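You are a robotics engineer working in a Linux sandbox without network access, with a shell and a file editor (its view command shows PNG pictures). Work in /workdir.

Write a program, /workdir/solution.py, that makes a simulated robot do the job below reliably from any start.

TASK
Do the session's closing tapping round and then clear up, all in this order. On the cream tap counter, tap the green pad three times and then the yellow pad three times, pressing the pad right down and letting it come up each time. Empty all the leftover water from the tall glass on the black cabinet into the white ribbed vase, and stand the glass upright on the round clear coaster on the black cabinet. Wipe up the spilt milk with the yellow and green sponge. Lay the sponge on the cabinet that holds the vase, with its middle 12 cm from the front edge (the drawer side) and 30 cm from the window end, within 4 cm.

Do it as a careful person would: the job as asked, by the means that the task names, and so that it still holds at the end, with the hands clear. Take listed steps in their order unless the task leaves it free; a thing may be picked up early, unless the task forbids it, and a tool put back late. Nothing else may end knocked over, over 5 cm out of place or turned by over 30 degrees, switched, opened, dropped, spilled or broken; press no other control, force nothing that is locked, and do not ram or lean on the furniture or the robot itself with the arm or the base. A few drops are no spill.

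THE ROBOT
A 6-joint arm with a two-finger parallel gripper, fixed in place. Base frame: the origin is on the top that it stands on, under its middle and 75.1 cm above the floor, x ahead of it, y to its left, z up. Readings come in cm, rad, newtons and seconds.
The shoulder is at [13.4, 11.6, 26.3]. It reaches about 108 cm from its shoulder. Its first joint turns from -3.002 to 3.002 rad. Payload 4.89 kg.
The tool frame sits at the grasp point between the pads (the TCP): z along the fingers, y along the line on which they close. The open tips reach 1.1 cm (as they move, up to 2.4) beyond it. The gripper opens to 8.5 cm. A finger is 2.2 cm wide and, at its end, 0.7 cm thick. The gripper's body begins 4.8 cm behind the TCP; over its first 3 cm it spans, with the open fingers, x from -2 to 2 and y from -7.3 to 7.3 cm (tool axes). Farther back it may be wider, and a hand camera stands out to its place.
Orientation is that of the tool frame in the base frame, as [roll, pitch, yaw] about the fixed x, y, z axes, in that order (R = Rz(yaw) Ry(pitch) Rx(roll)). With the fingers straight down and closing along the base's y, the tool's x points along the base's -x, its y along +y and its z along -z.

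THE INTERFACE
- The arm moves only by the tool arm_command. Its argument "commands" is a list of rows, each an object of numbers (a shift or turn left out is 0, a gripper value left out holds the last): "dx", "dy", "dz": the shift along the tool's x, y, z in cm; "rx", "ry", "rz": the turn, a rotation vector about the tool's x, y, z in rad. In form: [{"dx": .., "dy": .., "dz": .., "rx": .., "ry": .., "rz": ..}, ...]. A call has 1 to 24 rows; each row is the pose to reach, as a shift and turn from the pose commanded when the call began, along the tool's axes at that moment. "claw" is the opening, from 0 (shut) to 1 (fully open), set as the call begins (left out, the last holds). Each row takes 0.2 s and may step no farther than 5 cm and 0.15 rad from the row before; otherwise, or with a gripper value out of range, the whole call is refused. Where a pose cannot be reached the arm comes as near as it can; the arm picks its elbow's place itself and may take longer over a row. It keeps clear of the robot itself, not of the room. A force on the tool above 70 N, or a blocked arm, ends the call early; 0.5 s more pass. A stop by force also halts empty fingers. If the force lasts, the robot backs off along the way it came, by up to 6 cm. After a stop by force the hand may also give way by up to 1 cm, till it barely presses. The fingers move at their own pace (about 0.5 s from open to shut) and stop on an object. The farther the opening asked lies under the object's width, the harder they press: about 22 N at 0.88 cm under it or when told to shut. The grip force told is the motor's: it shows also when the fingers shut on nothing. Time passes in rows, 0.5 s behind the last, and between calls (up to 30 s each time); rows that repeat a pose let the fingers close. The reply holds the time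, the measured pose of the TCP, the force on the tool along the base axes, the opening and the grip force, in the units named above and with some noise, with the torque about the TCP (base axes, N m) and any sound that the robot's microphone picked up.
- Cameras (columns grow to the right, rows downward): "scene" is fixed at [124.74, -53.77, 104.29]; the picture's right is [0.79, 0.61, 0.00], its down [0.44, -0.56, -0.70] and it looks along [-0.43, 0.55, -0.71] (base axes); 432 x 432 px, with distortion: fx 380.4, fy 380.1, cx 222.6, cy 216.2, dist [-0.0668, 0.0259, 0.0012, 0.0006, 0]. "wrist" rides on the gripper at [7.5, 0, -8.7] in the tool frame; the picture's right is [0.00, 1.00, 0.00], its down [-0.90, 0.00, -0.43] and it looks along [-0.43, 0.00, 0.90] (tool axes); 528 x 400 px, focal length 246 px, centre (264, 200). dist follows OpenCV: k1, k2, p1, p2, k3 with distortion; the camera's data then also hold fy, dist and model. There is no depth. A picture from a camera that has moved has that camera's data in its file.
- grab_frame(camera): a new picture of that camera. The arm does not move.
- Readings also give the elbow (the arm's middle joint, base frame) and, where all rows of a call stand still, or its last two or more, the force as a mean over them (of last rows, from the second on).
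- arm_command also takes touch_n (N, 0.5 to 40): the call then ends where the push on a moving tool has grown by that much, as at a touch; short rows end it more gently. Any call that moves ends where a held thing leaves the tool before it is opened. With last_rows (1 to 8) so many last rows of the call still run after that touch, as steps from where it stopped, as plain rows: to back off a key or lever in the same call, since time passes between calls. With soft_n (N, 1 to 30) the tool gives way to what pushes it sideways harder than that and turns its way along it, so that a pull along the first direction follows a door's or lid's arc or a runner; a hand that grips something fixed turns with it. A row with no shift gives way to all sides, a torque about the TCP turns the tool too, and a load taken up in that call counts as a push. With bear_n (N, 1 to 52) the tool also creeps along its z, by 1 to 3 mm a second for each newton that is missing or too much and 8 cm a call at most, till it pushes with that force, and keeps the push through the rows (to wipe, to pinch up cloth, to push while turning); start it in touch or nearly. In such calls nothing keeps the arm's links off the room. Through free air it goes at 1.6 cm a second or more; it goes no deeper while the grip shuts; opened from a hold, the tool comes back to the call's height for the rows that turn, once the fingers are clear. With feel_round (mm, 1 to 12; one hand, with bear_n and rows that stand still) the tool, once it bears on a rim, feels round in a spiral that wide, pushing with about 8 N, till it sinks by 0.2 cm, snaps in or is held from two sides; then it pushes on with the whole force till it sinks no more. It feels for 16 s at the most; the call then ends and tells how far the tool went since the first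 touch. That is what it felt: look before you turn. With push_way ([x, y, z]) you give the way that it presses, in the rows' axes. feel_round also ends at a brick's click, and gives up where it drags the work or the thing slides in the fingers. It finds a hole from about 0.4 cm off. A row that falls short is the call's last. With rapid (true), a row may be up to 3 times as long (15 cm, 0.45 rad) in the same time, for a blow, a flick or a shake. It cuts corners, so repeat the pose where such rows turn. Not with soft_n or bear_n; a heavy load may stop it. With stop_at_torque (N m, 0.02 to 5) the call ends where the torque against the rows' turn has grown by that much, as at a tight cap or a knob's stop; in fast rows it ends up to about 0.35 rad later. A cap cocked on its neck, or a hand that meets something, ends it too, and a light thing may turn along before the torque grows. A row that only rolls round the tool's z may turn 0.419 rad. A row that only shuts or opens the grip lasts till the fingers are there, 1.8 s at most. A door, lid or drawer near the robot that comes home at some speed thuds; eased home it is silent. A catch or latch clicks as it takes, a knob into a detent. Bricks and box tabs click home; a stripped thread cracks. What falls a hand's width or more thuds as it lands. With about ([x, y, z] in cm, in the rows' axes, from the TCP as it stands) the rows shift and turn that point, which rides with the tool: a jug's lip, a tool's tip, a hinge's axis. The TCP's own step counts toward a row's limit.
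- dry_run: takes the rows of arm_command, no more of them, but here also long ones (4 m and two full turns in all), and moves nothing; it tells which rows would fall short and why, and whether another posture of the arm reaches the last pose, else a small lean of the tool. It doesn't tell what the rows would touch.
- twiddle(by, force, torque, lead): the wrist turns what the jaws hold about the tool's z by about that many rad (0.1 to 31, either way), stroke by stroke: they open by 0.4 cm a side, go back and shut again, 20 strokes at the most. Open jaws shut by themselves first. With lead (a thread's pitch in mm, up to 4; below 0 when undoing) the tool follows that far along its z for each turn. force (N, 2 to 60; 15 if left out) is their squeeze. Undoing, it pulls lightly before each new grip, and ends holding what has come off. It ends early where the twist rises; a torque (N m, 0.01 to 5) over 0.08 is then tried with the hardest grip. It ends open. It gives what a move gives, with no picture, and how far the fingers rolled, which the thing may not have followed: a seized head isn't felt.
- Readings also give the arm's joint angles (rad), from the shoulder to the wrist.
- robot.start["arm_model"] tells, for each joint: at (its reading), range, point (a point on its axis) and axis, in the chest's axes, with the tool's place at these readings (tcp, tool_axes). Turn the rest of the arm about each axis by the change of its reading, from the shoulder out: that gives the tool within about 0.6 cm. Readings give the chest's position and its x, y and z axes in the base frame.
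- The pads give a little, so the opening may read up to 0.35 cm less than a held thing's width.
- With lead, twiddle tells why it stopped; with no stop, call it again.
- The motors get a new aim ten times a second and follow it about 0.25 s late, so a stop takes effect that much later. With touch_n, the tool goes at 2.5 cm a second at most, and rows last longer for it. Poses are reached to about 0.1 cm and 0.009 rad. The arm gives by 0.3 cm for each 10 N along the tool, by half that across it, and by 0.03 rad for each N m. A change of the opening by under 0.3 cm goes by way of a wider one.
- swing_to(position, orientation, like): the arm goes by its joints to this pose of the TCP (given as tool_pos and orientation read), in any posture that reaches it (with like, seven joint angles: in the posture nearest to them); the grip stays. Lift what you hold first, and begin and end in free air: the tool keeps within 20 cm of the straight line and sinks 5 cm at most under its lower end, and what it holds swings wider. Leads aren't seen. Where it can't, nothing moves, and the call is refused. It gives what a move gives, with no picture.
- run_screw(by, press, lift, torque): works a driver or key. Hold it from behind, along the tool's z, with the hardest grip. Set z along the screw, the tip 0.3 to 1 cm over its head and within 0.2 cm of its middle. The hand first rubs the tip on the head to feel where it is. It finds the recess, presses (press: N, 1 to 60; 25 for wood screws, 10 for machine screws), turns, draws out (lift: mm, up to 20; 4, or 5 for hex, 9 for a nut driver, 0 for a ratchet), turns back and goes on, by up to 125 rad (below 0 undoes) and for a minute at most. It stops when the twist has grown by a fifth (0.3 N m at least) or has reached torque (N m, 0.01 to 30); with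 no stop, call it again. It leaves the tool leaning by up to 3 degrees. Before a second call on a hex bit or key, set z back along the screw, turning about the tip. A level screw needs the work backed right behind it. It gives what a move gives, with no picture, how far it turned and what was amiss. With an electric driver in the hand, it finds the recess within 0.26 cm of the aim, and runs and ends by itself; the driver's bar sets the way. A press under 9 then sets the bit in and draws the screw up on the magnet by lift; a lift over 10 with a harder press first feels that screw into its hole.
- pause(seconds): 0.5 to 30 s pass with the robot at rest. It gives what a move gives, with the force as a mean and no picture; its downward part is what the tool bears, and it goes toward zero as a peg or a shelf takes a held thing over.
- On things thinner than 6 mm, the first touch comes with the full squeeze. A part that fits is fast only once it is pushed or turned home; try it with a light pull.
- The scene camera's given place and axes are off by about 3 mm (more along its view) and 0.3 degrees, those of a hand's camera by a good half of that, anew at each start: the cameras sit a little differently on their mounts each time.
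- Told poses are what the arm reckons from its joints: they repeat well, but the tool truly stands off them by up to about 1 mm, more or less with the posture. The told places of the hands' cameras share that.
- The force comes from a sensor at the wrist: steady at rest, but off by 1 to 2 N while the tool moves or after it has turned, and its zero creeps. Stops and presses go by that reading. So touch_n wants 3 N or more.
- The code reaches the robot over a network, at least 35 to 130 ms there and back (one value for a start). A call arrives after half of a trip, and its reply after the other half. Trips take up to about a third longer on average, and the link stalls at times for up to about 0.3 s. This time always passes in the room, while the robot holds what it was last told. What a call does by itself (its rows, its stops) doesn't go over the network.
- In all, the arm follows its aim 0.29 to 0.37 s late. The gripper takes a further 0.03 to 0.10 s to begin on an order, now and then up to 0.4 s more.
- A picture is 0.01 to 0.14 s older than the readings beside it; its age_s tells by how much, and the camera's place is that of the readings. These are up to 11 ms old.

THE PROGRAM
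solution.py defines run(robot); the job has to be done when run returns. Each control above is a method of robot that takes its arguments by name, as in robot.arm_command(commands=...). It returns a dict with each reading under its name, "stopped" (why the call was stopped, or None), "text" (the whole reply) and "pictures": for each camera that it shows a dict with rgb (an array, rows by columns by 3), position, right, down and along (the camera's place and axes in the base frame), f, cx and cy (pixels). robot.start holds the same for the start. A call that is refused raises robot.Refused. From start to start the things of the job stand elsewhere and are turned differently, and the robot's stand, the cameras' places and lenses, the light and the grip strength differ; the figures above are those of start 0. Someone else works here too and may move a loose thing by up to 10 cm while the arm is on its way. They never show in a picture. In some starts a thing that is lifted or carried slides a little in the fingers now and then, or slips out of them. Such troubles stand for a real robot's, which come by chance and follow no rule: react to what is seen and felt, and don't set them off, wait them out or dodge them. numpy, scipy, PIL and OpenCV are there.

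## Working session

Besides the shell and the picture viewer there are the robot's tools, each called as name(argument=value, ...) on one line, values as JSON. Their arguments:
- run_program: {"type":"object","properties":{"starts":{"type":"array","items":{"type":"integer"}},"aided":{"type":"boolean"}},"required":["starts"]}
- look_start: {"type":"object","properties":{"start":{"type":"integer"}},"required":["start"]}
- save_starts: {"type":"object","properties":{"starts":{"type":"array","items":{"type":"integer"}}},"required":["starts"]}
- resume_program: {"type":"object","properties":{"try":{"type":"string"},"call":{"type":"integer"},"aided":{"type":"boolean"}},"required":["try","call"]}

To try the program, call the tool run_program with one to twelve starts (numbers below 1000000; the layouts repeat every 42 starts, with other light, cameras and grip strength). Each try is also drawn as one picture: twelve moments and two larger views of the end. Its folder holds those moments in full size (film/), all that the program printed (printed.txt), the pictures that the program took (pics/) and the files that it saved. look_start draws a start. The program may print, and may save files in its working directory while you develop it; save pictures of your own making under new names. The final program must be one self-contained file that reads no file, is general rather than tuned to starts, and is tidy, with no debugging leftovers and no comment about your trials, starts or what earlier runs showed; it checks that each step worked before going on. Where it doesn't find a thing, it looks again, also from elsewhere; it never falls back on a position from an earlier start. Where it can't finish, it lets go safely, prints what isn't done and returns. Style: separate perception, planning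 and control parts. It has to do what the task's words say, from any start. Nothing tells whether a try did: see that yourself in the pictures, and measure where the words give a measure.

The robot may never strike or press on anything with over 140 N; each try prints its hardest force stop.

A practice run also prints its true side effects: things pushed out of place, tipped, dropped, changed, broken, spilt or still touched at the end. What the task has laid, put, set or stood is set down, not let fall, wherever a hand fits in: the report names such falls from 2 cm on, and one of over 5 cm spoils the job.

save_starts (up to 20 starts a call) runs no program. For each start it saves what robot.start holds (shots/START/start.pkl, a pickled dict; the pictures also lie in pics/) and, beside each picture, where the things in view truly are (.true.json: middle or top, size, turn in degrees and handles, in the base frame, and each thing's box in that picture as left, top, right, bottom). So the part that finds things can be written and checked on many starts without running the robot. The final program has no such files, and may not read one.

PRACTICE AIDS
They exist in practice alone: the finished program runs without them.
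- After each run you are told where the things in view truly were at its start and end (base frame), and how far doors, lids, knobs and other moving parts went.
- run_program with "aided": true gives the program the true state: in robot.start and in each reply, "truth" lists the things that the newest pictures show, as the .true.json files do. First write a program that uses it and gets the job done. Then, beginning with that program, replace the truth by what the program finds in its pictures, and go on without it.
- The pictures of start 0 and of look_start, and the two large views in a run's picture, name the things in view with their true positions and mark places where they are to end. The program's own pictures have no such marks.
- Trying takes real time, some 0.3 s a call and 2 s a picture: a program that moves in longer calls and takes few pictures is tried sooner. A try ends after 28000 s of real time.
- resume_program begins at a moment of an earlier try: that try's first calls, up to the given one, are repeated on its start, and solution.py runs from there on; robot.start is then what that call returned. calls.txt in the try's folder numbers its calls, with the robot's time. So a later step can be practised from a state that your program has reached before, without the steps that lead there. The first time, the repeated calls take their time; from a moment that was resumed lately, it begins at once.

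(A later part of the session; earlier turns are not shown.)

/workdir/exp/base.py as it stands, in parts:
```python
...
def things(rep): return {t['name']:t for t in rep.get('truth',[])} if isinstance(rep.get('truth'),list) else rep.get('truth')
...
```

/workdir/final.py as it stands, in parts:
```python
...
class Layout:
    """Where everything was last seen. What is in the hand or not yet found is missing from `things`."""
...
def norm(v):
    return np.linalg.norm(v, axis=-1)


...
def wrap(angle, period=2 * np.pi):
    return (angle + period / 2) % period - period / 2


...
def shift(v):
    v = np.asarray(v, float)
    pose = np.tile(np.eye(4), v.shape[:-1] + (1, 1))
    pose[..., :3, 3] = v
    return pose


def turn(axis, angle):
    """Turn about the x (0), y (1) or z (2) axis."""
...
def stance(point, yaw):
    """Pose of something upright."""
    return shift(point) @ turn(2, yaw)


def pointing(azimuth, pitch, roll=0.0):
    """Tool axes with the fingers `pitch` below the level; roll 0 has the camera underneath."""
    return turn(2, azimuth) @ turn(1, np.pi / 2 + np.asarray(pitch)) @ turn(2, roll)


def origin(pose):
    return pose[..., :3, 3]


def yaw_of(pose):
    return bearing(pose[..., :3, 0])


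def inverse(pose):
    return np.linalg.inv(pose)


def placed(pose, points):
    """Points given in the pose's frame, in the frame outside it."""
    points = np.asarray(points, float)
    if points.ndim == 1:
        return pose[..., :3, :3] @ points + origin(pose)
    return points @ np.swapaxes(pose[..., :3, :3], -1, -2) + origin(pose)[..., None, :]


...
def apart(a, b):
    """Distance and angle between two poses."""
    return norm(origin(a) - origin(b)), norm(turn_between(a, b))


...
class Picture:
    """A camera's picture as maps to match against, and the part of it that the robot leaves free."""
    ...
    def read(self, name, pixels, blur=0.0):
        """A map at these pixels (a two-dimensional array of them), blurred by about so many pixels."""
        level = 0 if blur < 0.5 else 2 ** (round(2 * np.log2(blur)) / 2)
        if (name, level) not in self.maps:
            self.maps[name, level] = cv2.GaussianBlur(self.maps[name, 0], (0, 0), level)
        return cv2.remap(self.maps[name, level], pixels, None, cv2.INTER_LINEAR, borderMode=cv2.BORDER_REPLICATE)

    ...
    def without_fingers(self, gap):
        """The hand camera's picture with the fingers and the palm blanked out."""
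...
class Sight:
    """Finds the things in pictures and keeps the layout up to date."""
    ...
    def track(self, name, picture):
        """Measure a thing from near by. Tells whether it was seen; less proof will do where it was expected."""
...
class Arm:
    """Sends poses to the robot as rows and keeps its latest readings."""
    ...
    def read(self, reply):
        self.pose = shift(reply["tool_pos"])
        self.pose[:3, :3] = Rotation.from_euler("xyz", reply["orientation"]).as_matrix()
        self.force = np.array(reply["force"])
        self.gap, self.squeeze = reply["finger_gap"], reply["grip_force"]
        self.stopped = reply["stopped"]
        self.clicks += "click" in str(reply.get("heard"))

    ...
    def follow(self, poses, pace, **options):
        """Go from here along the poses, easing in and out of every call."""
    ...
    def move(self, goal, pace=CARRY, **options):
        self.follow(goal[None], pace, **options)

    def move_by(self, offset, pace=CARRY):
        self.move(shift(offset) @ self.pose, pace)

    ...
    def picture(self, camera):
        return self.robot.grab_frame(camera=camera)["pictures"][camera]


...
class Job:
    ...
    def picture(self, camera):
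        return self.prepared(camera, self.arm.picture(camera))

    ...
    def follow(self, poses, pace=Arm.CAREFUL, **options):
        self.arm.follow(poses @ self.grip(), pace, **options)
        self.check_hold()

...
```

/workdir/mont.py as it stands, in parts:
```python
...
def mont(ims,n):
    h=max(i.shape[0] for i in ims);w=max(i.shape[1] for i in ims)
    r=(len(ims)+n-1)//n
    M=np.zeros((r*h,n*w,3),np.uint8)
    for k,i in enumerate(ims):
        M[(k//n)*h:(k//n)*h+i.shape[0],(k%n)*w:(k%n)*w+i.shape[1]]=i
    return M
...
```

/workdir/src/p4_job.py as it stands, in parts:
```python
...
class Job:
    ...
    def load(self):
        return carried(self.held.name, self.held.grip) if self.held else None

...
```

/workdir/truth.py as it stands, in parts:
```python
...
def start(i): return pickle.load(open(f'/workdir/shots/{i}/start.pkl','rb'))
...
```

run_program(starts=[61,67,82,71,56,59,62,57,60,65], aided=true)

```text
start 61: the program ran to its end; ended at 206 s after 135 calls; force stops 1, the hardest at 636 N; side effects: sponge was dropped, not set down; sponge was laid on the spill, not wiped over it; sponge was let fall 65 cm into its place; picture: runs/019_start61/film.png
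truly, at the start (base frame, cm): green tapping pad middle [20.5, -33.2, 4.2], slid to -0.0 (shut 0.0, open 0.6); yellow tapping pad middle [25.5, -38.2, 4.2], slid to -0.0 (shut 0.0, open 0.6); tall glass middle [54.4, -36.0, 7.9], turned -24.0 degrees; ribbed vase middle [82.0, -63.5, 13.6], turned 131.0 degrees; glass coaster middle [62.2, -27.6, 0.5], turned -30.0 degrees; sponge middle [70.1, -81.4, 1.6]; right cabinet top top [60.8, -49.4, 0.0], turned -45.0 degrees
truly, at the end (base frame, cm): green tapping pad middle [20.5, -33.2, 4.2], slid to -0.0 (shut 0.0, open 0.6); yellow tapping pad middle [25.5, -38.2, 4.2], slid to -0.0 (shut 0.0, open 0.6); ribbed vase middle [82.0, -63.5, 13.6], turned 131.0 degrees; glass coaster middle [62.2, -27.6, 0.5], turned -30.0 degrees; sponge middle [89.2, -95.2, -59.5]; right cabinet top top [60.8, -49.4, 0.0], turned -45.0 degrees; red tapping pad middle [30.4, -43.1, 4.3], slid to -0.0 (shut 0.0, open 0.6); zero button middle [34.0, -37.1, 4.2], slid to -0.0 (shut 0.0, open 0.6)
truly, parts that move: green tapping pad slides from 0 (shut) to 6 (open) mm: -0 at the start, -0 to 6 on the way, -0 at the end; yellow tapping pad slides from 0 (shut) to 6 (open) mm: -0 at the start, -0 to 6 on the way, -0 at the end; zero button slides from 0 (shut) to 6 (open) mm: -0 at the start, -0 to -0 on the way, -0 at the end; red tapping pad slides from 0 (shut) to 6 (open) mm: -0 at the start, -0 to -0 on the way, -0 at the end; counter pointer turns from 0 (shut) to 243 (open) degrees: 0 at the start, 0 to 72.9 on the way, 72.9 at the end; right cabinet upper drawer slides from 0 (shut) to 400 (open) mm: 0 at the start, 0 to 0 on the way, 0 at the end
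survey: cab [0.  1.2] -0.1 vase 1.5 counter 0.4 sponge 0.4 glass 0.1 coaster 0.2 milk ([-46.0, 11.0], 48) pics 8
  TRACK vase empty_glass/approach seen True err 0.2 jump 1.8 log 32
  MOVED sponge wipe/take_sponge 165.1 [70.1, -81.4, 1.6] -> [95.4, -106.6, -46.4] tcp [ 66. -88.  13.]
  STOP wipe/take_sponge 165.1 stopped in row 1: the force on the tool passed its limit at 636 N (the readings are from after the stop); the commanded pose is now the measured one
  HEARD thud wipe/take_sponge 167.0
  SETBACK  167.0 Setback('the sponge slipped out of the fingers') log 43
  TRACK sponge recover/recover/seek seen False err 22.7 jump 0.0 log 43
  TRACK sponge recover/recover/seek seen False err 22.7 jump 0.0 log 44
  SETBACK let_go 205.3 Unfinished('the sponge was not found') log 59
Stopped: the sponge was not found. Not done: wipe up the milk; lay the sponge in its place.
end: glass-coaster [ 0.1 -0.1] tilt 0 sponge [  6.5  13.7 -59.5] cpu 16

start 67: the program ran to its end; ended at 218 s after 120 calls; force stops 0; side effects: none; picture: runs/019_start67/film.png
truly, at the start (base frame, cm): green tapping pad middle [21.2, -33.9, 4.3], slid to -0.0 (shut 0.0, open 0.6); yellow tapping pad middle [26.2, -38.9, 4.3], slid to -0.0 (shut 0.0, open 0.6); tall glass middle [61.8, -48.9, 7.9], turned -165.0 degrees; ribbed vase middle [78.0, -59.7, 13.6], turned -45.0 degrees; glass coaster middle [47.1, -10.7, 0.5], turned -16.0 degrees; sponge middle [61.5, -72.9, 1.6]; right cabinet top top [60.8, -49.4, 0.0], turned -45.0 degrees
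truly, at the end (base frame, cm): yellow tapping pad middle [26.2, -38.9, 4.3], slid to -0.0 (shut 0.0, open 0.6); tall glass middle [46.9, -10.7, 8.4], turned -120.0 degrees; ribbed vase middle [78.0, -59.7, 13.6], turned -45.0 degrees; sponge middle [62.4, -69.9, 1.6]; right cabinet top top [60.8, -49.4, 0.0], turned -45.0 degrees; red tapping pad middle [31.1, -43.8, 4.3], slid to -0.0 (shut 0.0, open 0.6); zero button middle [34.7, -37.8, 4.2], slid to -0.0 (shut 0.0, open 0.6)
truly, parts that move: green tapping pad slides from 0 (shut) to 6 (open) mm: -0 at the start, -0 to 6 on the way, -0 at the end; yellow tapping pad slides from 0 (shut) to 6 (open) mm: -0 at the start, -0 to 6 on the way, -0 at the end; zero button slides from 0 (shut) to 6 (open) mm: -0 at the start, -0 to -0 on the way, -0 at the end; red tapping pad slides from 0 (shut) to 6 (open) mm: -0 at the start, -0 to -0 on the way, -0 at the end; counter pointer turns from 0 (shut) to 243 (open) degrees: 0 at the start, 0 to 72.9 on the way, 72.9 at the end; right cabinet upper drawer slides from 0 (shut) to 400 (open) mm: 0 at the start, 0 to 0 on the way, 0 at the end
survey: cab [-0.3  0.8] 0.2 vase 0.2 counter 0.2 sponge 0.2 glass 0.2 coaster 0.1 milk ([-46.0, 11.0], 47) pics 8
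The job is done.
end: glass-coaster [-0.2  0. ] tilt 0 sponge [-30.4  12.6   1.6] cpu 16

start 82: the program ran to its end; ended at 149 s after 91 calls; force stops 0; side effects: sponge was laid on the spill, not wiped over it; picture: runs/019_start82/film.png
truly, at the start (base frame, cm): green tapping pad middle [47.5, -4.0, 4.3], slid to -0.0 (shut 0.0, open 0.6); yellow tapping pad middle [54.5, -4.0, 4.3], slid to -0.0 (shut 0.0, open 0.6); tall glass middle [81.7, 13.0, 7.9], turned 36.0 degrees; ribbed vase middle [110.6, 17.9, 13.6], turned 7.0 degrees; glass coaster middle [76.3, 27.1, 0.5], turned -39.0 degrees; sponge middle [110.9, -3.9, 1.6]; right cabinet top top [82.9, 13.0, 0.0], turned 0.0 degrees
truly, at the end (base frame, cm): green tapping pad middle [47.5, -4.0, 4.3], slid to -0.0 (shut 0.0, open 0.6); tall glass middle [81.5, 13.4, 7.9], turned 31.0 degrees; ribbed vase middle [110.6, 17.9, 13.6], turned 7.0 degrees; sponge middle [110.9, -3.9, 1.6]; zero button middle [59.8, 2.8, 4.2], slid to -0.0 (shut 0.0, open 0.6); tap counter middle [54.5, 0.0, 1.8], turned 0.0 degrees; right cabinet upper drawer middle [82.9, 7.0, -22.7], slid to 0.0 (shut 0.0, open 40.0)
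truly, parts that move: green tapping pad slides from 0 (shut) to 6 (open) mm: -0 at the start, -0 to 6 on the way, -0 at the end; yellow tapping pad slides from 0 (shut) to 6 (open) mm: -0 at the start, -0 to 6 on the way, -0 at the end; zero button slides from 0 (shut) to 6 (open) mm: -0 at the start, -0 to -0 on the way, -0 at the end; red tapping pad slides from 0 (shut) to 6 (open) mm: -0 at the start, -0 to -0 on the way, -0 at the end; counter pointer turns from 0 (shut) to 243 (open) degrees: 0 at the start, 0 to 72.9 on the way, 72.9 at the end; right cabinet upper drawer slides from 0 (shut) to 400 (open) mm: 0 at the start, 0 to 0 on the way, 0 at the end
survey: cab [-0.7  0.2] 0.1 vase 1.1 counter 0.7 sponge 0.8 glass 0.3 coaster 0.4 milk ([-46.0, 12.0], 48) pics 8
  REACH empty_glass 102.9
  REACH empty_glass 108.1
  REACH empty_glass 118.9
  REACH stand_glass/approach 122.0
  SETBACK let_go 122.0 Refused('row 1 steps farther than a row can; nothing moved') log 36
  REACH let_go 123.9
Stopped: row 1 steps farther than a row can; nothing moved. Not done: stand the glass on the coaster; wipe up the milk; lay the sponge in its place.
end: glass-coaster [  5.2 -13.7] tilt 0 sponge [-18.    9.1   1.6] cpu 12

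start 71: the program ran to its end; ended at 295 s after 150 calls; force stops 0; side effects: none; picture: runs/019_start71/film.png
truly, at the start (base frame, cm): green tapping pad middle [48.2, -4.0, 4.3], slid to -0.0 (shut 0.0, open 0.6); yellow tapping pad middle [55.2, -4.0, 4.3], slid to -0.0 (shut 0.0, open 0.6); tall glass middle [68.8, 31.4, 7.9], turned -166.0 degrees; ribbed vase middle [108.3, 16.6, 13.6], turned -90.0 degrees; glass coaster middle [52.2, 28.5, 0.5], turned 92.0 degrees; sponge middle [106.5, 0.0, 1.6]; right cabinet top top [77.9, 13.0, 0.0], turned 0.0 degrees
truly, at the end (base frame, cm): green tapping pad middle [48.2, -4.0, 4.3], slid to -0.0 (shut 0.0, open 0.6); yellow tapping pad middle [55.2, -4.0, 4.3], slid to -0.0 (shut 0.0, open 0.6); tall glass middle [51.9, 28.5, 8.4], turned -151.0 degrees; ribbed vase middle [108.3, 16.6, 13.6], turned -90.0 degrees; glass coaster middle [52.2, 28.5, 0.5], turned 92.0 degrees; sponge middle [93.7, -0.5, 1.6]; right cabinet top top [77.9, 13.0, 0.0], turned 0.0 degrees; red tapping pad middle [62.2, -4.0, 4.3], slid to -0.0 (shut 0.0, open 0.6); zero button middle [60.5, 2.8, 4.2], slid to -0.0 (shut 0.0, open 0.6); tap counter middle [55.2, 0.0, 1.8], turned 0.0 degrees
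truly, parts that move: green tapping pad slides from 0 (shut) to 6 (open) mm: -0 at the start, -0 to 6 on the way, -0 at the end; yellow tapping pad slides from 0 (shut) to 6 (open) mm: -0 at the start, -0 to 6 on the way, -0 at the end; zero button slides from 0 (shut) to 6 (open) mm: -0 at the start, -0 to -0 on the way, -0 at the end; red tapping pad slides from 0 (shut) to 6 (open) mm: -0 at the start, -0 to -0 on the way, -0 at the end; counter pointer turns from 0 (shut) to 243 (open) degrees: 0 at the start, 0 to 72.9 on the way, 72.9 at the end; right cabinet upper drawer slides from 0 (shut) to 400 (open) mm: 0 at the start, 0 to 0 on the way, 0 at the end
survey: cab [-0.3  0.8] 0.1 vase 0.5 counter 0.2 sponge 0.5 glass 0.6 coaster 0.3 milk ([-46.0, 11.0], 43) pics 8
  TRACK sponge wipe/take_sponge/approach seen True err 1.1 jump 0.6 log 40
  TRACK sponge wipe/take_sponge/approach seen True err 0.4 jump 1.6 log 42
  milk left 2.4000000000000004 log 46
  SETBACK  241.1 Setback('some milk is left') log 47
The job is done.
end: glass-coaster [-0.3  0. ] tilt 0 sponge [-30.2  12.5   1.6] cpu 19

start 56: the program ran to its end; ended at 225 s after 121 calls; force stops 0; side effects: none; picture: runs/019_start56/film.png
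truly, at the start (base frame, cm): green tapping pad middle [44.4, -4.0, 4.3], slid to -0.0 (shut 0.0, open 0.6); yellow tapping pad middle [51.4, -4.0, 4.3], slid to -0.0 (shut 0.0, open 0.6); tall glass middle [82.7, 11.6, 7.9], turned -144.0 degrees; ribbed vase middle [102.9, 17.9, 13.6], turned 0.0 degrees; glass coaster middle [76.3, 27.4, 0.5], turned 57.0 degrees; sponge middle [106.5, -1.1, 1.6]
truly, at the end (base frame, cm): green tapping pad middle [44.4, -4.0, 4.3], slid to -0.0 (shut 0.0, open 0.6); yellow tapping pad middle [51.4, -4.0, 4.3], slid to -0.0 (shut 0.0, open 0.6); tall glass middle [76.3, 27.4, 8.4], turned -134.0 degrees; ribbed vase middle [102.9, 17.9, 13.6], turned 0.0 degrees; glass coaster middle [76.3, 27.4, 0.5], turned 57.0 degrees; sponge middle [99.0, -0.8, 1.6]; right cabinet top top [82.9, 13.0, 0.0], turned 0.0 degrees; red tapping pad middle [58.4, -4.0, 4.3], slid to -0.0 (shut 0.0, open 0.6); zero button middle [56.7, 2.8, 4.2], slid to -0.0 (shut 0.0, open 0.6)
truly, parts that move: green tapping pad slides from 0 (shut) to 6 (open) mm: -0 at the start, -0 to 6 on the way, -0 at the end; yellow tapping pad slides from 0 (shut) to 6 (open) mm: -0 at the start, -0 to 6 on the way, -0 at the end; red tapping pad slides from 0 (shut) to 6 (open) mm: -0 at the start, -0 to -0 on the way, -0 at the end; zero button slides from 0 (shut) to 6 (open) mm: -0 at the start, -0 to -0 on the way, -0 at the end; counter pointer turns from 0 (shut) to 243 (open) degrees: 0 at the start, 0 to 72.9 on the way, 72.9 at the end; right cabinet upper drawer slides from 0 (shut) to 400 (open) mm: 0 at the start, 0 to 0 on the way, 0 at the end
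  milk left 0.6400000000000001 log 42
The job is done.
end: glass-coaster [0. 0.] tilt 0 sponge [-29.9  12.2   1.6] cpu 16

start 59: the program ran to its end; ended at 202 s after 119 calls; force stops 0; side effects: none; picture: runs/019_start59/film.png
truly, at the start (base frame, cm): green tapping pad middle [49.8, -4.0, 4.3], slid to -0.0 (shut 0.0, open 0.6); yellow tapping pad middle [56.8, -4.0, 4.3], slid to -0.0 (shut 0.0, open 0.6); tall glass middle [79.5, 10.4, 7.9], turned -47.0 degrees; ribbed vase middle [108.3, 17.9, 13.6], turned 0.0 degrees; glass coaster middle [74.1, 26.6, 0.5], turned 62.0 degrees; sponge middle [104.3, -1.1, 1.6]; right cabinet top top [87.9, 13.0, 0.0], turned 0.0 degrees
truly, at the end (base frame, cm): green tapping pad middle [49.8, -4.0, 4.3], slid to -0.0 (shut 0.0, open 0.6); yellow tapping pad middle [56.8, -4.0, 4.3], slid to -0.0 (shut 0.0, open 0.6); tall glass middle [74.1, 27.1, 8.4], turned -34.0 degrees; ribbed vase middle [108.3, 17.9, 13.6], turned 0.0 degrees; glass coaster middle [74.1, 26.6, 0.5], turned 62.0 degrees; sponge middle [103.3, -0.6, 1.6]; right cabinet top top [87.9, 13.0, 0.0], turned 0.0 degrees; red tapping pad middle [63.8, -4.0, 4.3], slid to -0.0 (shut 0.0, open 0.6); zero button middle [62.1, 2.8, 4.2], slid to -0.0 (shut 0.0, open 0.6); tap counter middle [56.8, 0.0, 1.8], turned 0.0 degrees
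truly, parts that move: green tapping pad slides from 0 (shut) to 6 (open) mm: -0 at the start, -0 to 6 on the way, -0 at the end; yellow tapping pad slides from 0 (shut) to 6 (open) mm: -0 at the start, -0 to 6 on the way, -0 at the end; zero button slides from 0 (shut) to 6 (open) mm: -0 at the start, -0 to -0 on the way, -0 at the end; red tapping pad slides from 0 (shut) to 6 (open) mm: -0 at the start, -0 to -0 on the way, -0 at the end; counter pointer turns from 0 (shut) to 243 (open) degrees: 0 at the start, 0 to 72.9 on the way, 72.9 at the end; right cabinet upper drawer slides from 0 (shut) to 400 (open) mm: 0 at the start, 0 to 0 on the way, 0 at the end
survey: cab [-0.5  0.6] -0.1 vase 0.6 counter 0.3 sponge 0.6 glass 0.3 coaster 0.6 milk ([-46.0, 11.0], 51) pics 8
The job is done.
end: glass-coaster [0.  0.5] tilt 0 sponge [-30.6  12.4   1.6] cpu 14

start 62: the program ran to its end; ended at 224 s after 122 calls; force stops 0; side effects: none; picture: runs/019_start62/film.png
truly, at the start (base frame, cm): green tapping pad middle [43.1, -4.0, 4.2], slid to -0.0 (shut 0.0, open 0.6); yellow tapping pad middle [50.1, -4.0, 4.2], slid to -0.0 (shut 0.0, open 0.6); tall glass middle [55.7, 31.8, 7.9], turned 129.0 degrees; ribbed vase middle [104.0, 17.2, 13.6], turned -3.0 degrees; glass coaster middle [71.2, 16.3, 0.5], turned -177.0 degrees; sponge middle [105.2, -4.0, 1.6]; right cabinet top top [82.9, 13.0, 0.0], turned 0.0 degrees
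truly, at the end (base frame, cm): green tapping pad middle [43.1, -4.0, 4.2], slid to -0.0 (shut 0.0, open 0.6); yellow tapping pad middle [50.1, -4.0, 4.2], slid to -0.0 (shut 0.0, open 0.6); tall glass middle [71.1, 16.2, 8.4], turned 104.0 degrees; ribbed vase middle [104.0, 17.2, 13.6], turned -3.0 degrees; glass coaster middle [71.2, 16.3, 0.5], turned -177.0 degrees; sponge middle [98.3, -0.3, 1.6]; right cabinet top top [82.9, 13.0, 0.0], turned 0.0 degrees; red tapping pad middle [57.1, -4.0, 4.3], slid to -0.0 (shut 0.0, open 0.6); zero button middle [55.4, 2.8, 4.2], slid to -0.0 (shut 0.0, open 0.6)
truly, parts that move: green tapping pad slides from 0 (shut) to 6 (open) mm: -0 at the start, -0 to 6 on the way, -0 at the end; yellow tapping pad slides from 0 (shut) to 6 (open) mm: -0 at the start, -0 to 6 on the way, -0 at the end; zero button slides from 0 (shut) to 6 (open) mm: -0 at the start, -0 to -0 on the way, -0 at the end; red tapping pad slides from 0 (shut) to 6 (open) mm: -0 at the start, -0 to -0 on the way, -0 at the end; counter pointer turns from 0 (shut) to 243 (open) degrees: 0 at the start, 0 to 72.9 on the way, 72.9 at the end; right cabinet upper drawer slides from 0 (shut) to 400 (open) mm: 0 at the start, 0 to 0 on the way, 0 at the end
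survey: cab [-0.4  0.3] -0.2 vase 0.5 counter 0.1 sponge 0.4 glass 0.6 coaster 0.3 milk ([-47.0, 11.0], 48) pics 8
The job is done.
end: glass-coaster [-0.1 -0.1] tilt 0 sponge [-30.6  12.7   1.6] cpu 17

start 57: the program ran to its end; ended at 227 s after 119 calls; force stops 0; side effects: none; picture: runs/019_start57/film.png
truly, at the start (base frame, cm): green tapping pad middle [41.9, -4.0, 4.1], slid to -0.0 (shut 0.0, open 0.6); yellow tapping pad middle [48.9, -4.0, 4.2], slid to -0.0 (shut 0.0, open 0.6); tall glass middle [82.9, 27.9, 7.9], turned 33.0 degrees; ribbed vase middle [100.4, 17.9, 13.6], turned 0.0 degrees; glass coaster middle [58.6, 22.9, 0.5], turned -118.0 degrees; sponge middle [98.7, -0.8, 1.6]; right cabinet top top [82.9, 13.0, 0.0], turned 0.0 degrees
truly, at the end (base frame, cm): tall glass middle [59.3, 22.5, 8.4], turned 114.0 degrees; ribbed vase middle [100.4, 17.9, 13.6], turned 0.0 degrees; sponge middle [98.2, -1.4, 1.6]; right cabinet top top [82.9, 13.0, 0.0], turned 0.0 degrees; red tapping pad middle [55.9, -4.0, 4.2], slid to -0.0 (shut 0.0, open 0.6)
truly, parts that move: green tapping pad slides from 0 (shut) to 6 (open) mm: -0 at the start, -0 to 4.8 on the way, -0 at the end; yellow tapping pad slides from 0 (shut) to 6 (open) mm: -0 at the start, -0 to 5.3 on the way, -0 at the end; zero button slides from 0 (shut) to 6 (open) mm: -0 at the start, -0 to -0 on the way, -0 at the end; red tapping pad slides from 0 (shut) to 6 (open) mm: -0 at the start, -0 to -0 on the way, -0 at the end; counter pointer turns from 0 (shut) to 243 (open) degrees: 0 at the start, 0 to 72.9 on the way, 72.9 at the end; right cabinet upper drawer slides from 0 (shut) to 400 (open) mm: 0 at the start, 0 to 0 on the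 way, 0 at the end
survey: cab [-0.5 -0.3] 0.1 vase 1.2 counter 0.7 sponge 0.7 glass 0.2 coaster 0.2 milk ([-46.0, 12.0], 48) pics 8
  TRACK coaster stand_glass seen False err 0.1 jump 0.0 log 38
  milk left 0.4800000000000001 log 42
The job is done.
end: glass-coaster [ 0.7 -0.4] tilt 0 sponge [-30.7  11.6   1.6] cpu 16

start 60: the program ran to its end; ended at 261 s after 137 calls; force stops 0; side effects: none; picture: runs/019_start60/film.png
truly, at the start (base frame, cm): green tapping pad middle [45.5, -4.0, 4.3], slid to -0.0 (shut 0.0, open 0.6); yellow tapping pad middle [52.5, -4.0, 4.3], slid to -0.0 (shut 0.0, open 0.6); tall glass middle [69.6, 19.5, 7.9], turned -74.0 degrees; ribbed vase middle [104.0, 17.9, 13.6], turned 0.0 degrees; glass coaster middle [69.0, 33.4, 0.5], turned 172.0 degrees; sponge middle [102.5, 0.2, 1.6]; right cabinet top top [82.9, 13.0, 0.0], turned 0.0 degrees
truly, at the end (base frame, cm): green tapping pad middle [45.5, -4.0, 4.3], slid to -0.0 (shut 0.0, open 0.6); yellow tapping pad middle [52.5, -4.0, 4.3], slid to -0.0 (shut 0.0, open 0.6); tall glass middle [69.0, 33.5, 8.4], turned -101.0 degrees; ribbed vase middle [104.0, 17.9, 13.6], turned 0.0 degrees; glass coaster middle [69.0, 33.4, 0.5], turned 172.0 degrees; sponge middle [97.8, -1.3, 1.6]; right cabinet top top [82.9, 13.0, 0.0], turned 0.0 degrees; red tapping pad middle [59.5, -4.0, 4.3], slid to -0.0 (shut 0.0, open 0.6); zero button middle [57.8, 2.8, 4.2], slid to -0.0 (shut 0.0, open 0.6)
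truly, parts that move: green tapping pad slides from 0 (shut) to 6 (open) mm: -0 at the start, -0 to 6 on the way, -0 at the end; yellow tapping pad slides from 0 (shut) to 6 (open) mm: -0 at the start, -0 to 6 on the way, -0 at the end; red tapping pad slides from 0 (shut) to 6 (open) mm: -0 at the start, -0 to -0 on the way, -0 at the end; zero button slides from 0 (shut) to 6 (open) mm: -0 at the start, -0 to -0 on the way, -0 at the end; counter pointer turns from 0 (shut) to 243 (open) degrees: 0 at the start, 0 to 72.9 on the way, 72.9 at the end; right cabinet upper drawer slides from 0 (shut) to 400 (open) mm: 0 at the start, 0 to 0 on the way, 0 at the end
survey: cab [-0.5  0.9] -0.0 vase 0.4 counter 0.3 sponge 0.5 glass 0.6 coaster 0.8 milk ([-46.0, 11.0], 44) pics 8
  STOP empty_glass 112.9 stopped in row 13: the arm was blocked; the commanded pose is now the measured one
  LEANT the wrist leant on something, up to 53 N empty_glass 112.9
  LEANT the wrist leant on something, up to 33 N empty_glass 117.1
  SETBACK  117.1 Setback('stopped in row 13: the arm was blocked; the commanded pose is now the measured one') log 34
  milk left 1.2800000000000002 log 46
The job is done.
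end: glass-coaster [0.  0.1] tilt 0 sponge [-31.1  11.7   1.6] cpu 16

start 65: the program did not end by itself; ended at 164 s after 100 calls; force stops 0; side effects: the physics blew up; cab middle upper is still touched; cab middle lower is still touched; paper ream is still touched; wall back is still touched; sponge is still touched; picture: runs/019_start65/film.png
truly, at the start (base frame, cm): green tapping pad middle [43.2, -4.0, 4.2], slid to -0.0 (shut 0.0, open 0.6); yellow tapping pad middle [50.2, -4.0, 4.3], slid to -0.0 (shut 0.0, open 0.6); tall glass middle [71.7, -1.6, 7.9], turned -87.0 degrees; ribbed vase middle [100.2, 17.3, 13.6], turned -97.0 degrees; glass coaster middle [44.1, 25.6, 0.5], turned -164.0 degrees; sponge middle [104.2, -2.0, 1.6]; right cabinet top top [82.9, 13.0, 0.0], turned 0.0 degrees
truly, parts that move: green tapping pad slides from 0 (shut) to 6 (open) mm: -0 at the start, -0 to 6 on the way, -0 at the end; yellow tapping pad slides from 0 (shut) to 6 (open) mm: -0 at the start, -0.1 to 6 on the way, -0.1 at the end; red tapping pad slides from 0 (shut) to 6 (open) mm: -0 at the start, -0 to -0 on the way, -0 at the end; zero button slides from 0 (shut) to 6 (open) mm: -0 at the start, -0 to -0 on the way, -0 at the end; counter pointer turns from 0 (shut) to 243 (open) degrees: 0 at the start, 0 to 72.9 on the way, 72.9 at the end; right cabinet upper drawer slides from 0 (shut) to 400 (open) mm: 0 at the start, 0 to 0 on the way, 0 at the end
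survey: cab [0.1 0.4] -0.3 vase 0.1 counter 0.3 sponge 0.2 glass 0.2 coaster 0.3 milk ([-46.0, 12.0], 43) pics 8
  MOVED yellow tapping pad wipe/take_sponge 163.6 [50.2, -4.0, 4.3] -> [-223.0, -7.0, 4.3] tcp [ 66. -19.  19.]
  MOVED tall glass wipe/take_sponge 163.6 [44.0, 25.8, 8.4] -> [-11.6, -1.0, 8.5] tcp [ 66. -19.  19.]
  MOVED ribbed vase wipe/take_sponge 163.6 [100.2, 17.3, 13.6] -> [108.4, 17.9, 13.7] tcp [ 66. -19.  19.]
  MOVED sponge wipe/take_sponge 163.6 [104.2, -2.0, 1.6] -> [104.2, -2.6, 2.8] tcp [ 66. -19.  19.]
  STOP wipe/take_sponge 163.6 stopped in row 1: the simulation cannot go on; the commanded pose is now the measured one
```

```bash
cd /workdir && tail -8 runs/019_start65/calls.txt; grep -n -B6 -A3 "165.1" runs/019_start61/calls.txt; ls runs/019_start65 runs/019_start65/pics | tail -8; python3 - <<'EOF'
import cv2,mont,glob,pickle
L=pickle.load(open('runs/019_start61/log.pkl','rb'))
ims=[L[i]['cam']['rgb'][...,::-1] for i in (41,42)]
ims+=[cv2.imread(sorted(glob.glob('runs/019_start65/pics/*wrist.png'))[-1])]
ims+=[cv2.imread(f)[:,120:520] for f in sorted(glob.glob('runs/019_start65/film/*.png'))[-2:]]
cv2.imwrite('tmp/a.png',mont.mont(ims,3))
EOF
```

```text
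93 150.0 s arm_command
94 150.1 s grab_frame
95 154.9 s arm_command
96 158.0 s arm_command
97 158.1 s grab_frame
98 159.5 s arm_command
99 162.8 s arm_command
100 163.6 s arm_command
98-98 153.1 s grab_frame
99-99 156.0 s arm_command
100-100 159.1 s arm_command
101-101 159.2 s grab_frame
102-102 160.5 s arm_command
103-103 163.8 s arm_command
104:104 165.1 s arm_command
105-105 167.0 s arm_command
106-106 173.4 s arm_command
107-107 175.7 s arm_command
102_wrist.json
102_wrist.png
108_wrist.json
108_wrist.png
111_scene.json
111_scene.png
115_wrist.json
115_wrist.png
```

View /workdir/tmp/a.png

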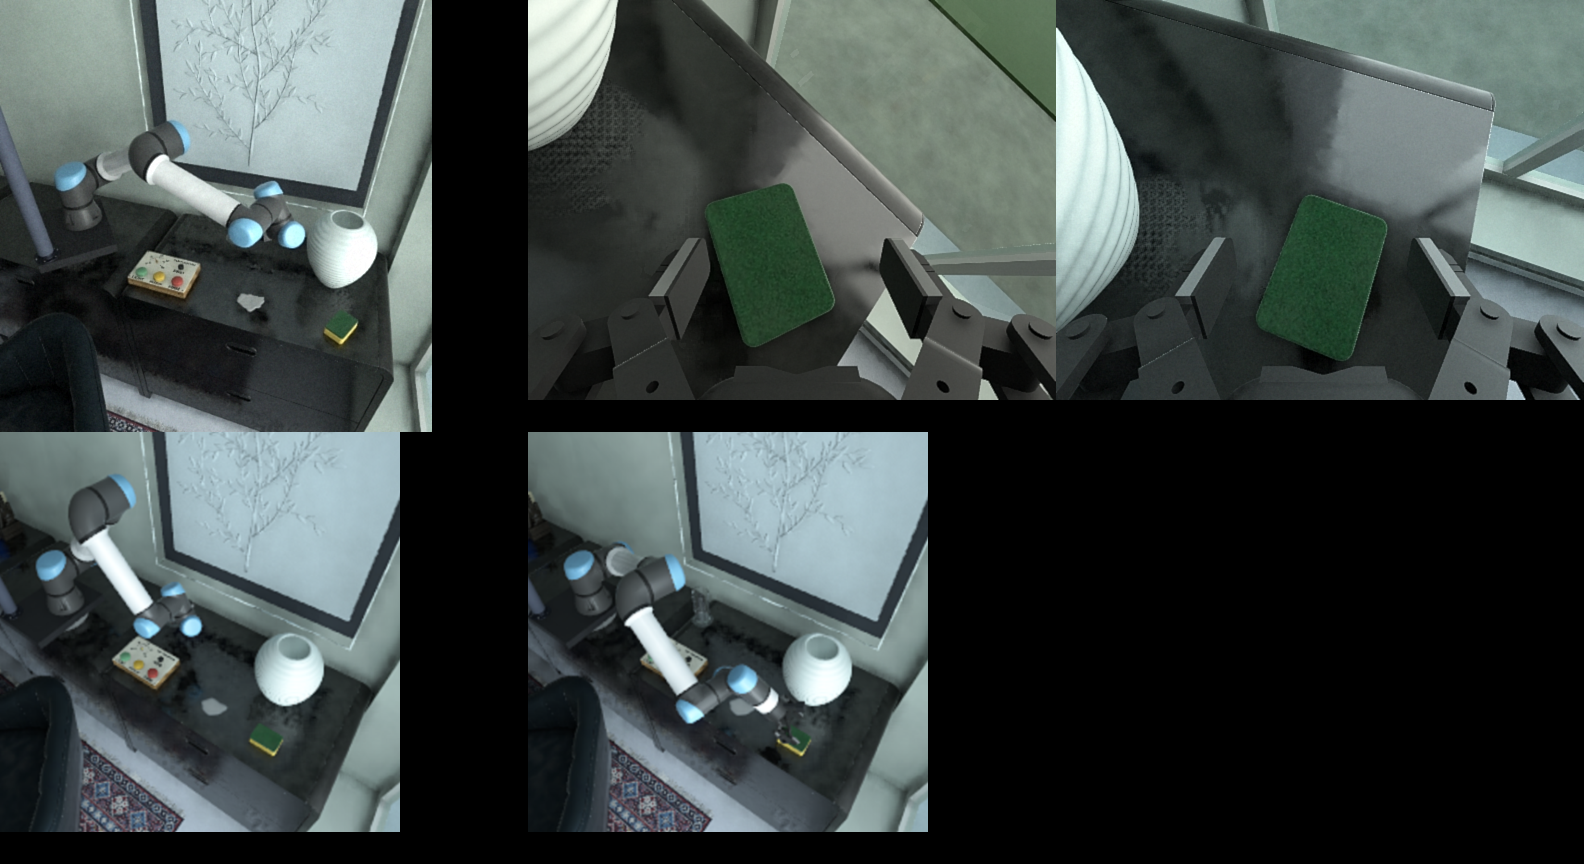

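```bash
cd /workdir && cat > solution.py <<'EOF'
def show(r,t):
    s=[x for x in r.get('truth',[]) if x['name']=='sponge']
    print(t,r['tool_pos'],r['force'],r['finger_gap'],r['grip_force'],r['stopped'],s and (s[0]['centre'],s[0].get('yaw'),s[0].get('tilt')))
def run(robot):
    show(robot.start,'start');print(robot.start['orientation'])
    for c in (0.9,0.82,0.75,0.68,0.6,0.52,0.42):
        r=robot.arm_command(commands=[{}]*2,claw=c);show(r,c)
        show(robot.grab_frame(camera='wrist'),'   ')
EOF
```

```text
(no output)
```

resume_program(try="019_start65", call=99, aided=true)

```text
start 65: the program crashed; ended at 164 s after 2 calls; force stops 0; side effects: sponge is still touched; sponge was laid on the spill, not wiped over it; picture: runs/020_start65/film.png
truly, at the start (base frame, cm): green tapping pad middle [43.2, -4.0, 4.2], slid to -0.0 (shut 0.0, open 0.6); yellow tapping pad middle [50.2, -4.0, 4.3], slid to -0.0 (shut 0.0, open 0.6); tall glass middle [71.7, -1.6, 7.9], turned -87.0 degrees; ribbed vase middle [100.2, 17.3, 13.6], turned -97.0 degrees; glass coaster middle [44.1, 25.6, 0.5], turned -164.0 degrees; sponge middle [104.2, -2.0, 1.6]; right cabinet top top [82.9, 13.0, 0.0], turned 0.0 degrees
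truly, at the end (base frame, cm): tall glass middle [44.0, 25.8, 8.4], turned -52.0 degrees; ribbed vase middle [100.2, 17.3, 13.6], turned -97.0 degrees; sponge middle [104.4, -2.2, 1.6]; right cabinet top top [82.9, 13.0, 0.0], turned 0.0 degrees; right cabinet upper drawer middle [82.9, 7.0, -22.7], slid to 0.0 (shut 0.0, open 40.0)
truly, parts that move: green tapping pad slides from 0 (shut) to 6 (open) mm: -0 at the start, -0 to 6 on the way, -0 at the end; yellow tapping pad slides from 0 (shut) to 6 (open) mm: -0 at the start, -0 to 6 on the way, -0 at the end; red tapping pad slides from 0 (shut) to 6 (open) mm: -0 at the start, -0 to -0 on the way, -0 at the end; zero button slides from 0 (shut) to 6 (open) mm: -0 at the start, -0 to -0 on the way, -0 at the end; counter pointer turns from 0 (shut) to 243 (open) degrees: 0 at the start, 0 to 72.9 on the way, 72.9 at the end; right cabinet upper drawer slides from 0 (shut) to 400 (open) mm: 0 at the start, 0 to 0 on the way, 0 at the end
start [104.29, -2.21, 2.74] [0.4, 0.0, 1.1] 8.51 0.0 None ([104.2, -2.0, 1.6], None, None)
[3.138, -0.735, 0.347]
0.9 [104.29, -2.22, 2.77] [0.1, -0.1, 0.6] 7.65 1.0 None ([104.4, -2.2, 1.6], None, None)
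Traceback (most recent call last):
  File "solution.py", line 8, in run
    show(robot.grab_frame(camera='wrist'),'   ')
    ~~~~^^^^^^^^^^^^^^^^^^^^^^^^^^^^^^^^^^^^^^^^
  File "solution.py", line 3, in show
    print(t,r['tool_pos'],r['force'],r['finger_gap'],r['grip_force'],r['stopped'],s and (s[0]['centre'],s[0].get('yaw'),s[0].get('tilt')))
            ~^^^^^^^^^^^^
KeyError: 'tool_pos'
```

resume_program(try="019_start61", call=103, aided=true)

```text
start 61: the program crashed; ended at 165 s after 2 calls; force stops 0; side effects: sponge is still touched; sponge was laid on the spill, not wiped over it; picture: runs/021_start61/film.png
truly, at the start (base frame, cm): green tapping pad middle [20.5, -33.2, 4.2], slid to -0.0 (shut 0.0, open 0.6); yellow tapping pad middle [25.5, -38.2, 4.2], slid to -0.0 (shut 0.0, open 0.6); tall glass middle [54.4, -36.0, 7.9], turned -24.0 degrees; ribbed vase middle [82.0, -63.5, 13.6], turned 131.0 degrees; glass coaster middle [62.2, -27.6, 0.5], turned -30.0 degrees; sponge middle [70.1, -81.4, 1.6]; right cabinet top top [60.8, -49.4, 0.0], turned -45.0 degrees
truly, at the end (base frame, cm): green tapping pad middle [20.5, -33.2, 4.2], slid to -0.0 (shut 0.0, open 0.6); yellow tapping pad middle [25.5, -38.2, 4.2], slid to -0.0 (shut 0.0, open 0.6); tall glass middle [62.3, -27.7, 8.4], turned -19.0 degrees; ribbed vase middle [82.0, -63.5, 13.6], turned 131.0 degrees; sponge middle [70.1, -81.9, 1.6]; right cabinet top top [60.8, -49.4, 0.0], turned -45.0 degrees; right cabinet upper drawer middle [56.5, -53.7, -22.7], slid to 0.0 (shut 0.0, open 40.0)
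truly, parts that move: green tapping pad slides from 0 (shut) to 6 (open) mm: -0 at the start, -0 to 6 on the way, -0 at the end; yellow tapping pad slides from 0 (shut) to 6 (open) mm: -0 at the start, -0 to 6 on the way, -0 at the end; zero button slides from 0 (shut) to 6 (open) mm: -0 at the start, -0 to -0 on the way, -0 at the end; red tapping pad slides from 0 (shut) to 6 (open) mm: -0 at the start, -0 to -0 on the way, -0 at the end; counter pointer turns from 0 (shut) to 243 (open) degrees: 0 at the start, 0 to 72.9 on the way, 72.9 at the end; right cabinet upper drawer slides from 0 (shut) to 400 (open) mm: 0 at the start, 0 to 0 on the way, 0 at the end
start [69.06, -81.91, 2.85] [-0.4, -0.2, 1.0] 8.53 0.1 None ([70.1, -81.4, 1.6], None, None)
[2.791, -0.7, 0.187]
0.9 [69.01, -81.94, 2.96] [0.1, 0.2, 3.5] 7.65 0.6 None ([70.1, -81.9, 1.6], None, None)
Traceback (most recent call last):
  File "solution.py", line 8, in run
    show(robot.grab_frame(camera='wrist'),'   ')
    ~~~~^^^^^^^^^^^^^^^^^^^^^^^^^^^^^^^^^^^^^^^^
  File "solution.py", line 3, in show
    print(t,r['tool_pos'],r['force'],r['finger_gap'],r['grip_force'],r['stopped'],s and (s[0]['centre'],s[0].get('yaw'),s[0].get('tilt')))
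            ~^^^^^^^^^^^^
KeyError: 'tool_pos'
```

```bash
cd /workdir && cat > solution.py <<'EOF'
import numpy as np
def show(r,t,g):
    s=[x for x in g.get('truth',[]) if x['name']=='sponge']
    k=np.array(s[0]['corners']) if s else None
    print(t,r['tool_pos'],r['force'],r['finger_gap'],r['grip_force'],r['stopped'],s and (s[0]['centre'],round(np.degrees(np.arctan2(*(k[1]-k[0])[1::-1]))),k[:,-1]))
def run(robot):
    show(robot.start,'start',robot.start);print(robot.start['orientation'])
    for c in (0.9,0.82,0.75,0.68,0.6,0.52,0.42):
        r=robot.arm_command(commands=[{}]*2,claw=c)
        show(r,c,robot.grab_frame(camera='wrist'))
EOF
```

```text
(no output)
```

resume_program(try="019_start65", call=99, aided=true)

```text
start 65: the program ran to its end; ended at 173 s after 14 calls; force stops 0; side effects: sponge is still touched; sponge was laid on the spill, not wiped over it; picture: runs/022_start65/film.png
truly, at the start (base frame, cm): green tapping pad middle [43.2, -4.0, 4.2], slid to -0.0 (shut 0.0, open 0.6); yellow tapping pad middle [50.2, -4.0, 4.3], slid to -0.0 (shut 0.0, open 0.6); tall glass middle [71.7, -1.6, 7.9], turned -87.0 degrees; ribbed vase middle [100.2, 17.3, 13.6], turned -97.0 degrees; glass coaster middle [44.1, 25.6, 0.5], turned -164.0 degrees; sponge middle [104.2, -2.0, 1.6]; right cabinet top top [82.9, 13.0, 0.0], turned 0.0 degrees
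truly, at the end (base frame, cm): tall glass middle [44.0, 25.8, 8.4], turned -52.0 degrees; ribbed vase middle [100.2, 17.3, 13.6], turned -97.0 degrees; sponge middle [104.7, -2.1, 1.6]; right cabinet top top [82.9, 13.0, 0.0], turned 0.0 degrees; right cabinet upper drawer middle [82.9, 7.0, -22.7], slid to 0.0 (shut 0.0, open 40.0)
truly, parts that move: green tapping pad slides from 0 (shut) to 6 (open) mm: -0 at the start, -0 to -0 on the way, -0 at the end; yellow tapping pad slides from 0 (shut) to 6 (open) mm: -0 at the start, -0 to -0 on the way, -0 at the end; right cabinet upper drawer slides from 0 (shut) to 400 (open) mm: 0 at the start, 0 to 0 on the way, 0 at the end
start [104.29, -2.21, 2.74] [0.4, 0.0, 1.1] 8.51 0.0 None ([104.2, -2.0, 1.6], 180, array([0.3, 0.3, 0.3, 2.9]))
[3.138, -0.735, 0.347]
0.9 [104.29, -2.22, 2.77] [0.1, -0.1, 0.6] 7.65 1.0 None ([104.4, -2.2, 1.6], 180, array([2.9, 0.3, 0.3, 0.3]))
0.82 [104.27, -2.2, 2.83] [0.0, -0.3, 1.6] 6.72 1.4 None ([104.5, -2.1, 1.6], -177, array([2.9, 0.4, 0.3, 0.3]))
0.75 [104.25, -2.21, 2.8] [-0.1, -0.3, 2.3] 6.32 3.0 None ([104.5, -2.1, 1.6], -176, array([2.9, 0.4, 0.3, 0.3]))
0.68 [104.25, -2.22, 2.87] [-0.2, -0.3, 2.6] 5.84 4.1 None ([104.5, -2.1, 1.6], -175, array([2.9, 0.4, 0.3, 0.3]))
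0.6 [104.23, -2.25, 2.93] [-0.7, -0.6, 4.0] 5.09 6.1 None ([104.6, -2.1, 1.6], -175, array([2.9, 0.5, 0.3, 0.4]))
0.52 [104.25, -2.26, 2.98] [-0.9, -0.4, 4.7] 4.56 7.5 None ([104.7, -2.1, 1.6], -174, array([2.9, 0.5, 0.3, 0.5]))
0.42 [104.31, -2.25, 3.07] [-2.1, -1.1, 5.9] 3.76 10.3 None ([104.7, -2.1, 1.6], -174, array([2.8, 0.7, 0.4, 0.6]))
```

resume_program(try="019_start61", call=103, aided=true)

```text
start 61: the program ran to its end; ended at 175 s after 14 calls; force stops 0; side effects: sponge is still touched; sponge was laid on the spill, not wiped over it; picture: runs/023_start61/film.png
truly, at the start (base frame, cm): green tapping pad middle [20.5, -33.2, 4.2], slid to -0.0 (shut 0.0, open 0.6); yellow tapping pad middle [25.5, -38.2, 4.2], slid to -0.0 (shut 0.0, open 0.6); tall glass middle [54.4, -36.0, 7.9], turned -24.0 degrees; ribbed vase middle [82.0, -63.5, 13.6], turned 131.0 degrees; glass coaster middle [62.2, -27.6, 0.5], turned -30.0 degrees; sponge middle [70.1, -81.4, 1.6]; right cabinet top top [60.8, -49.4, 0.0], turned -45.0 degrees
truly, at the end (base frame, cm): green tapping pad middle [20.5, -33.2, 4.2], slid to -0.0 (shut 0.0, open 0.6); yellow tapping pad middle [25.5, -38.2, 4.2], slid to -0.0 (shut 0.0, open 0.6); tall glass middle [62.3, -27.7, 8.4], turned -19.0 degrees; ribbed vase middle [82.0, -63.5, 13.6], turned 131.0 degrees; sponge middle [70.4, -82.5, 1.6]; right cabinet top top [60.8, -49.4, 0.0], turned -45.0 degrees; right cabinet upper drawer middle [56.5, -53.7, -22.7], slid to 0.0 (shut 0.0, open 40.0)
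truly, parts that move: green tapping pad slides from 0 (shut) to 6 (open) mm: -0 at the start, -0 to -0 on the way, -0 at the end; yellow tapping pad slides from 0 (shut) to 6 (open) mm: -0 at the start, -0 to -0 on the way, -0 at the end; right cabinet upper drawer slides from 0 (shut) to 400 (open) mm: 0 at the start, 0 to 0 on the way, 0 at the end
start [69.06, -81.91, 2.85] [-0.4, -0.2, 1.0] 8.53 0.1 None ([70.1, -81.4, 1.6], -162, array([2.9, 0.3, 0.3, 0.3]))
[2.791, -0.7, 0.187]
0.9 [69.01, -81.94, 2.96] [0.1, 0.2, 3.5] 7.65 0.6 None ([70.1, -81.9, 1.6], -165, array([0.3, 0.3, 2.9, 0.3]))
0.82 [69.03, -81.93, 3.04] [-2.9, 0.8, 4.1] 6.85 2.2 None ([70.2, -82.1, 1.6], -168, array([2.9, 0.3, 0.4, 1.7]))
0.75 [69.03, -81.93, 3.05] [-0.8, 1.9, 5.0] 6.4 3.5 None ([70.2, -82.2, 1.6], -168, array([2.9, 0.3, 0.4, 2.9]))
0.68 [69.01, -81.95, 3.08] [-1.1, 2.0, 5.0] 5.8 4.2 None ([70.3, -82.2, 1.6], -170, array([2.9, 0.3, 0.4, 2.9]))
0.6 [69.06, -81.96, 3.14] [-2.4, 2.3, 5.1] 5.12 5.7 None ([70.3, -82.3, 1.6], -171, array([2.9, 2.9, 0.5, 2.9]))
0.52 [68.97, -82.0, 3.12] [-1.1, -0.8, 6.1] 4.55 6.4 None ([70.4, -82.4, 1.6], -171, array([2.9, 2.9, 0.5, 2.9]))
0.42 [69.03, -82.08, 3.08] [-2.2, 0.7, 5.3] 3.75 9.2 None ([70.4, -82.5, 1.6], -171, array([2.9, 0.3, 0.6, 2.8]))
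```

```bash
cd /workdir && cat > exp/grips.py <<'EOF'

def run(robot):
    A=Arm(robot);lay=Layout();S=Sight(lay);rng=np.random.default_rng(SEED)
    A.move_by(6*Z)
    lay.things['sponge']=stance([104.2,-2.0,0],0.0)
    home=np.array([92.,-3,0])
    for n in range(COUNT):
        if not S.track('sponge',Picture(A.picture('wrist')).without_fingers(A.gap)): print('not seen');return
        sp=lay.things['sponge'];sp=stance(origin(sp),wrap(yaw_of(sp),np.pi))
        skew=np.radians(SKEW*(rng.choice([-1,1]) if n else 1)+rng.normal()*1.5);pitch=np.radians(rng.choice(PITCH) if n else 48)
        pick=sp@shift([rng.normal()*.3,rng.normal()*.3,2.8])@turn(2,skew)@pointing(0.0,pitch,np.pi)
        A.move(shift(6*Z)@pick,Arm.FAST);A.move(pick)
        k=0
        for c in (STEPS if n else (0.85,0.75,0.65,0.55)):
            A.read(robot.arm_command(commands=[{}]*(2 if len(STEPS)>1 else 4),claw=c));k=max(k,norm(A.force))
            if A.stopped: print(n,'STOP',c,np.degrees([skew,pitch]).round(),A.stopped);return
        sq=A.squeeze
        goal=stance(home,-0.0-skew*0.6)@shift(2.8*Z)@turn(2,skew)@pointing(0.0,pitch,np.pi)
        try:
            A.follow(np.array([shift(2*Z)@pick,shift(2*Z)@goal,shift(0.2*Z)@goal]),Arm.CARRY)
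        except Setback as e: print(n,'STOP carry',e);return
        print('%d:%.0f/%.0f'%(n,sq,k),end=' ')
        A.read(robot.arm_command(commands=[{}]*3,claw=1.0));A.move_by(6*Z,Arm.FAST)
        lay.things['sponge']=stance(home,0.0)
    print('all fine')
EOF
mk(){ (cat final.py; echo "$1"; cat exp/grips.py) > solution.py; }; mk "SEED,COUNT,SKEW,PITCH,STEPS=1,30,20,(48,58,68),(0.42,)"
```

```text
(no output)
```

resume_program(try="019_start65", call=99)

```text
start 65: the program ran to its end; ended at 484 s after 214 calls; force stops 0; side effects: none; picture: runs/024_start65/film.png
truly, at the start (base frame, cm): green tapping pad middle [43.2, -4.0, 4.2], slid to -0.0 (shut 0.0, open 0.6); yellow tapping pad middle [50.2, -4.0, 4.3], slid to -0.0 (shut 0.0, open 0.6); tall glass middle [71.7, -1.6, 7.9], turned -87.0 degrees; ribbed vase middle [100.2, 17.3, 13.6], turned -97.0 degrees; glass coaster middle [44.1, 25.6, 0.5], turned -164.0 degrees; sponge middle [104.2, -2.0, 1.6]; right cabinet top top [82.9, 13.0, 0.0], turned 0.0 degrees
truly, at the end (base frame, cm): green tapping pad middle [43.2, -4.0, 4.2], slid to -0.0 (shut 0.0, open 0.6); tall glass middle [44.0, 25.8, 8.4], turned -52.0 degrees; ribbed vase middle [100.2, 17.3, 13.6], turned -97.0 degrees; sponge middle [92.0, -3.1, 1.6]; red tapping pad middle [57.2, -4.0, 4.3], slid to -0.0 (shut 0.0, open 0.6); right cabinet upper drawer middle [82.9, 7.0, -22.7], slid to 0.0 (shut 0.0, open 40.0); tap counter middle [50.2, 0.0, 1.8], turned 0.0 degrees
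truly, parts that move: green tapping pad slides from 0 (shut) to 6 (open) mm: -0 at the start, -0 to -0 on the way, -0 at the end; yellow tapping pad slides from 0 (shut) to 6 (open) mm: -0 at the start, -0 to -0 on the way, -0 at the end; right cabinet upper drawer slides from 0 (shut) to 400 (open) mm: 0 at the start, 0 to 0 on the way, 0 at the end; zero button slides from 0 (shut) to 6 (open) mm: -0 at the start, -0 to -0 on the way, -0 at the end; red tapping pad slides from 0 (shut) to 6 (open) mm: -0 at the start, -0 to -0 on the way, -0 at the end
0:7/5 1:10/9 2:0/2 3:10/7 4:0/1 5:10/6 6:0/1 7:10/8 8:0/1 9:0/1 10:0/1 11:0/1 12:0/2 13:10/6 14:0/1 15:9/6 16:0/2 17:10/8 18:0/2 19:0/3 20:0/3 21:10/9 22:0/2 23:10/8 24:10/7 25:10/7 26:0/2 27:9/8 28:10/6 29:0/1 all fine
```

```bash
cd /workdir && python3 - <<'EOF'
s=open('exp/grips.py').read()
s=s.replace("        sq=A.squeeze\n","        sq=A.squeeze;g=A.gap\n        if VERB:\n            r=robot.grab_frame(camera='wrist');t=[x for x in r['truth'] if x['name']=='sponge'][0];print(n,'gap',g,sq,'skew,pitch',np.degrees([skew,pitch,yaw_of(sp)]).round(),'rel',placed(inverse(pick),t['centre']).round(1),apart(A.pose,pick))\n")
open('exp/grips.py','w').write(s)
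EOF
mk(){ (cat final.py; echo "$1"; cat exp/grips.py) > solution.py; }; mk "VERB,SEED,COUNT,SKEW,PITCH,STEPS=1,1,7,20,(48,58,68),(0.42,)"
```

```text
(no output)
```

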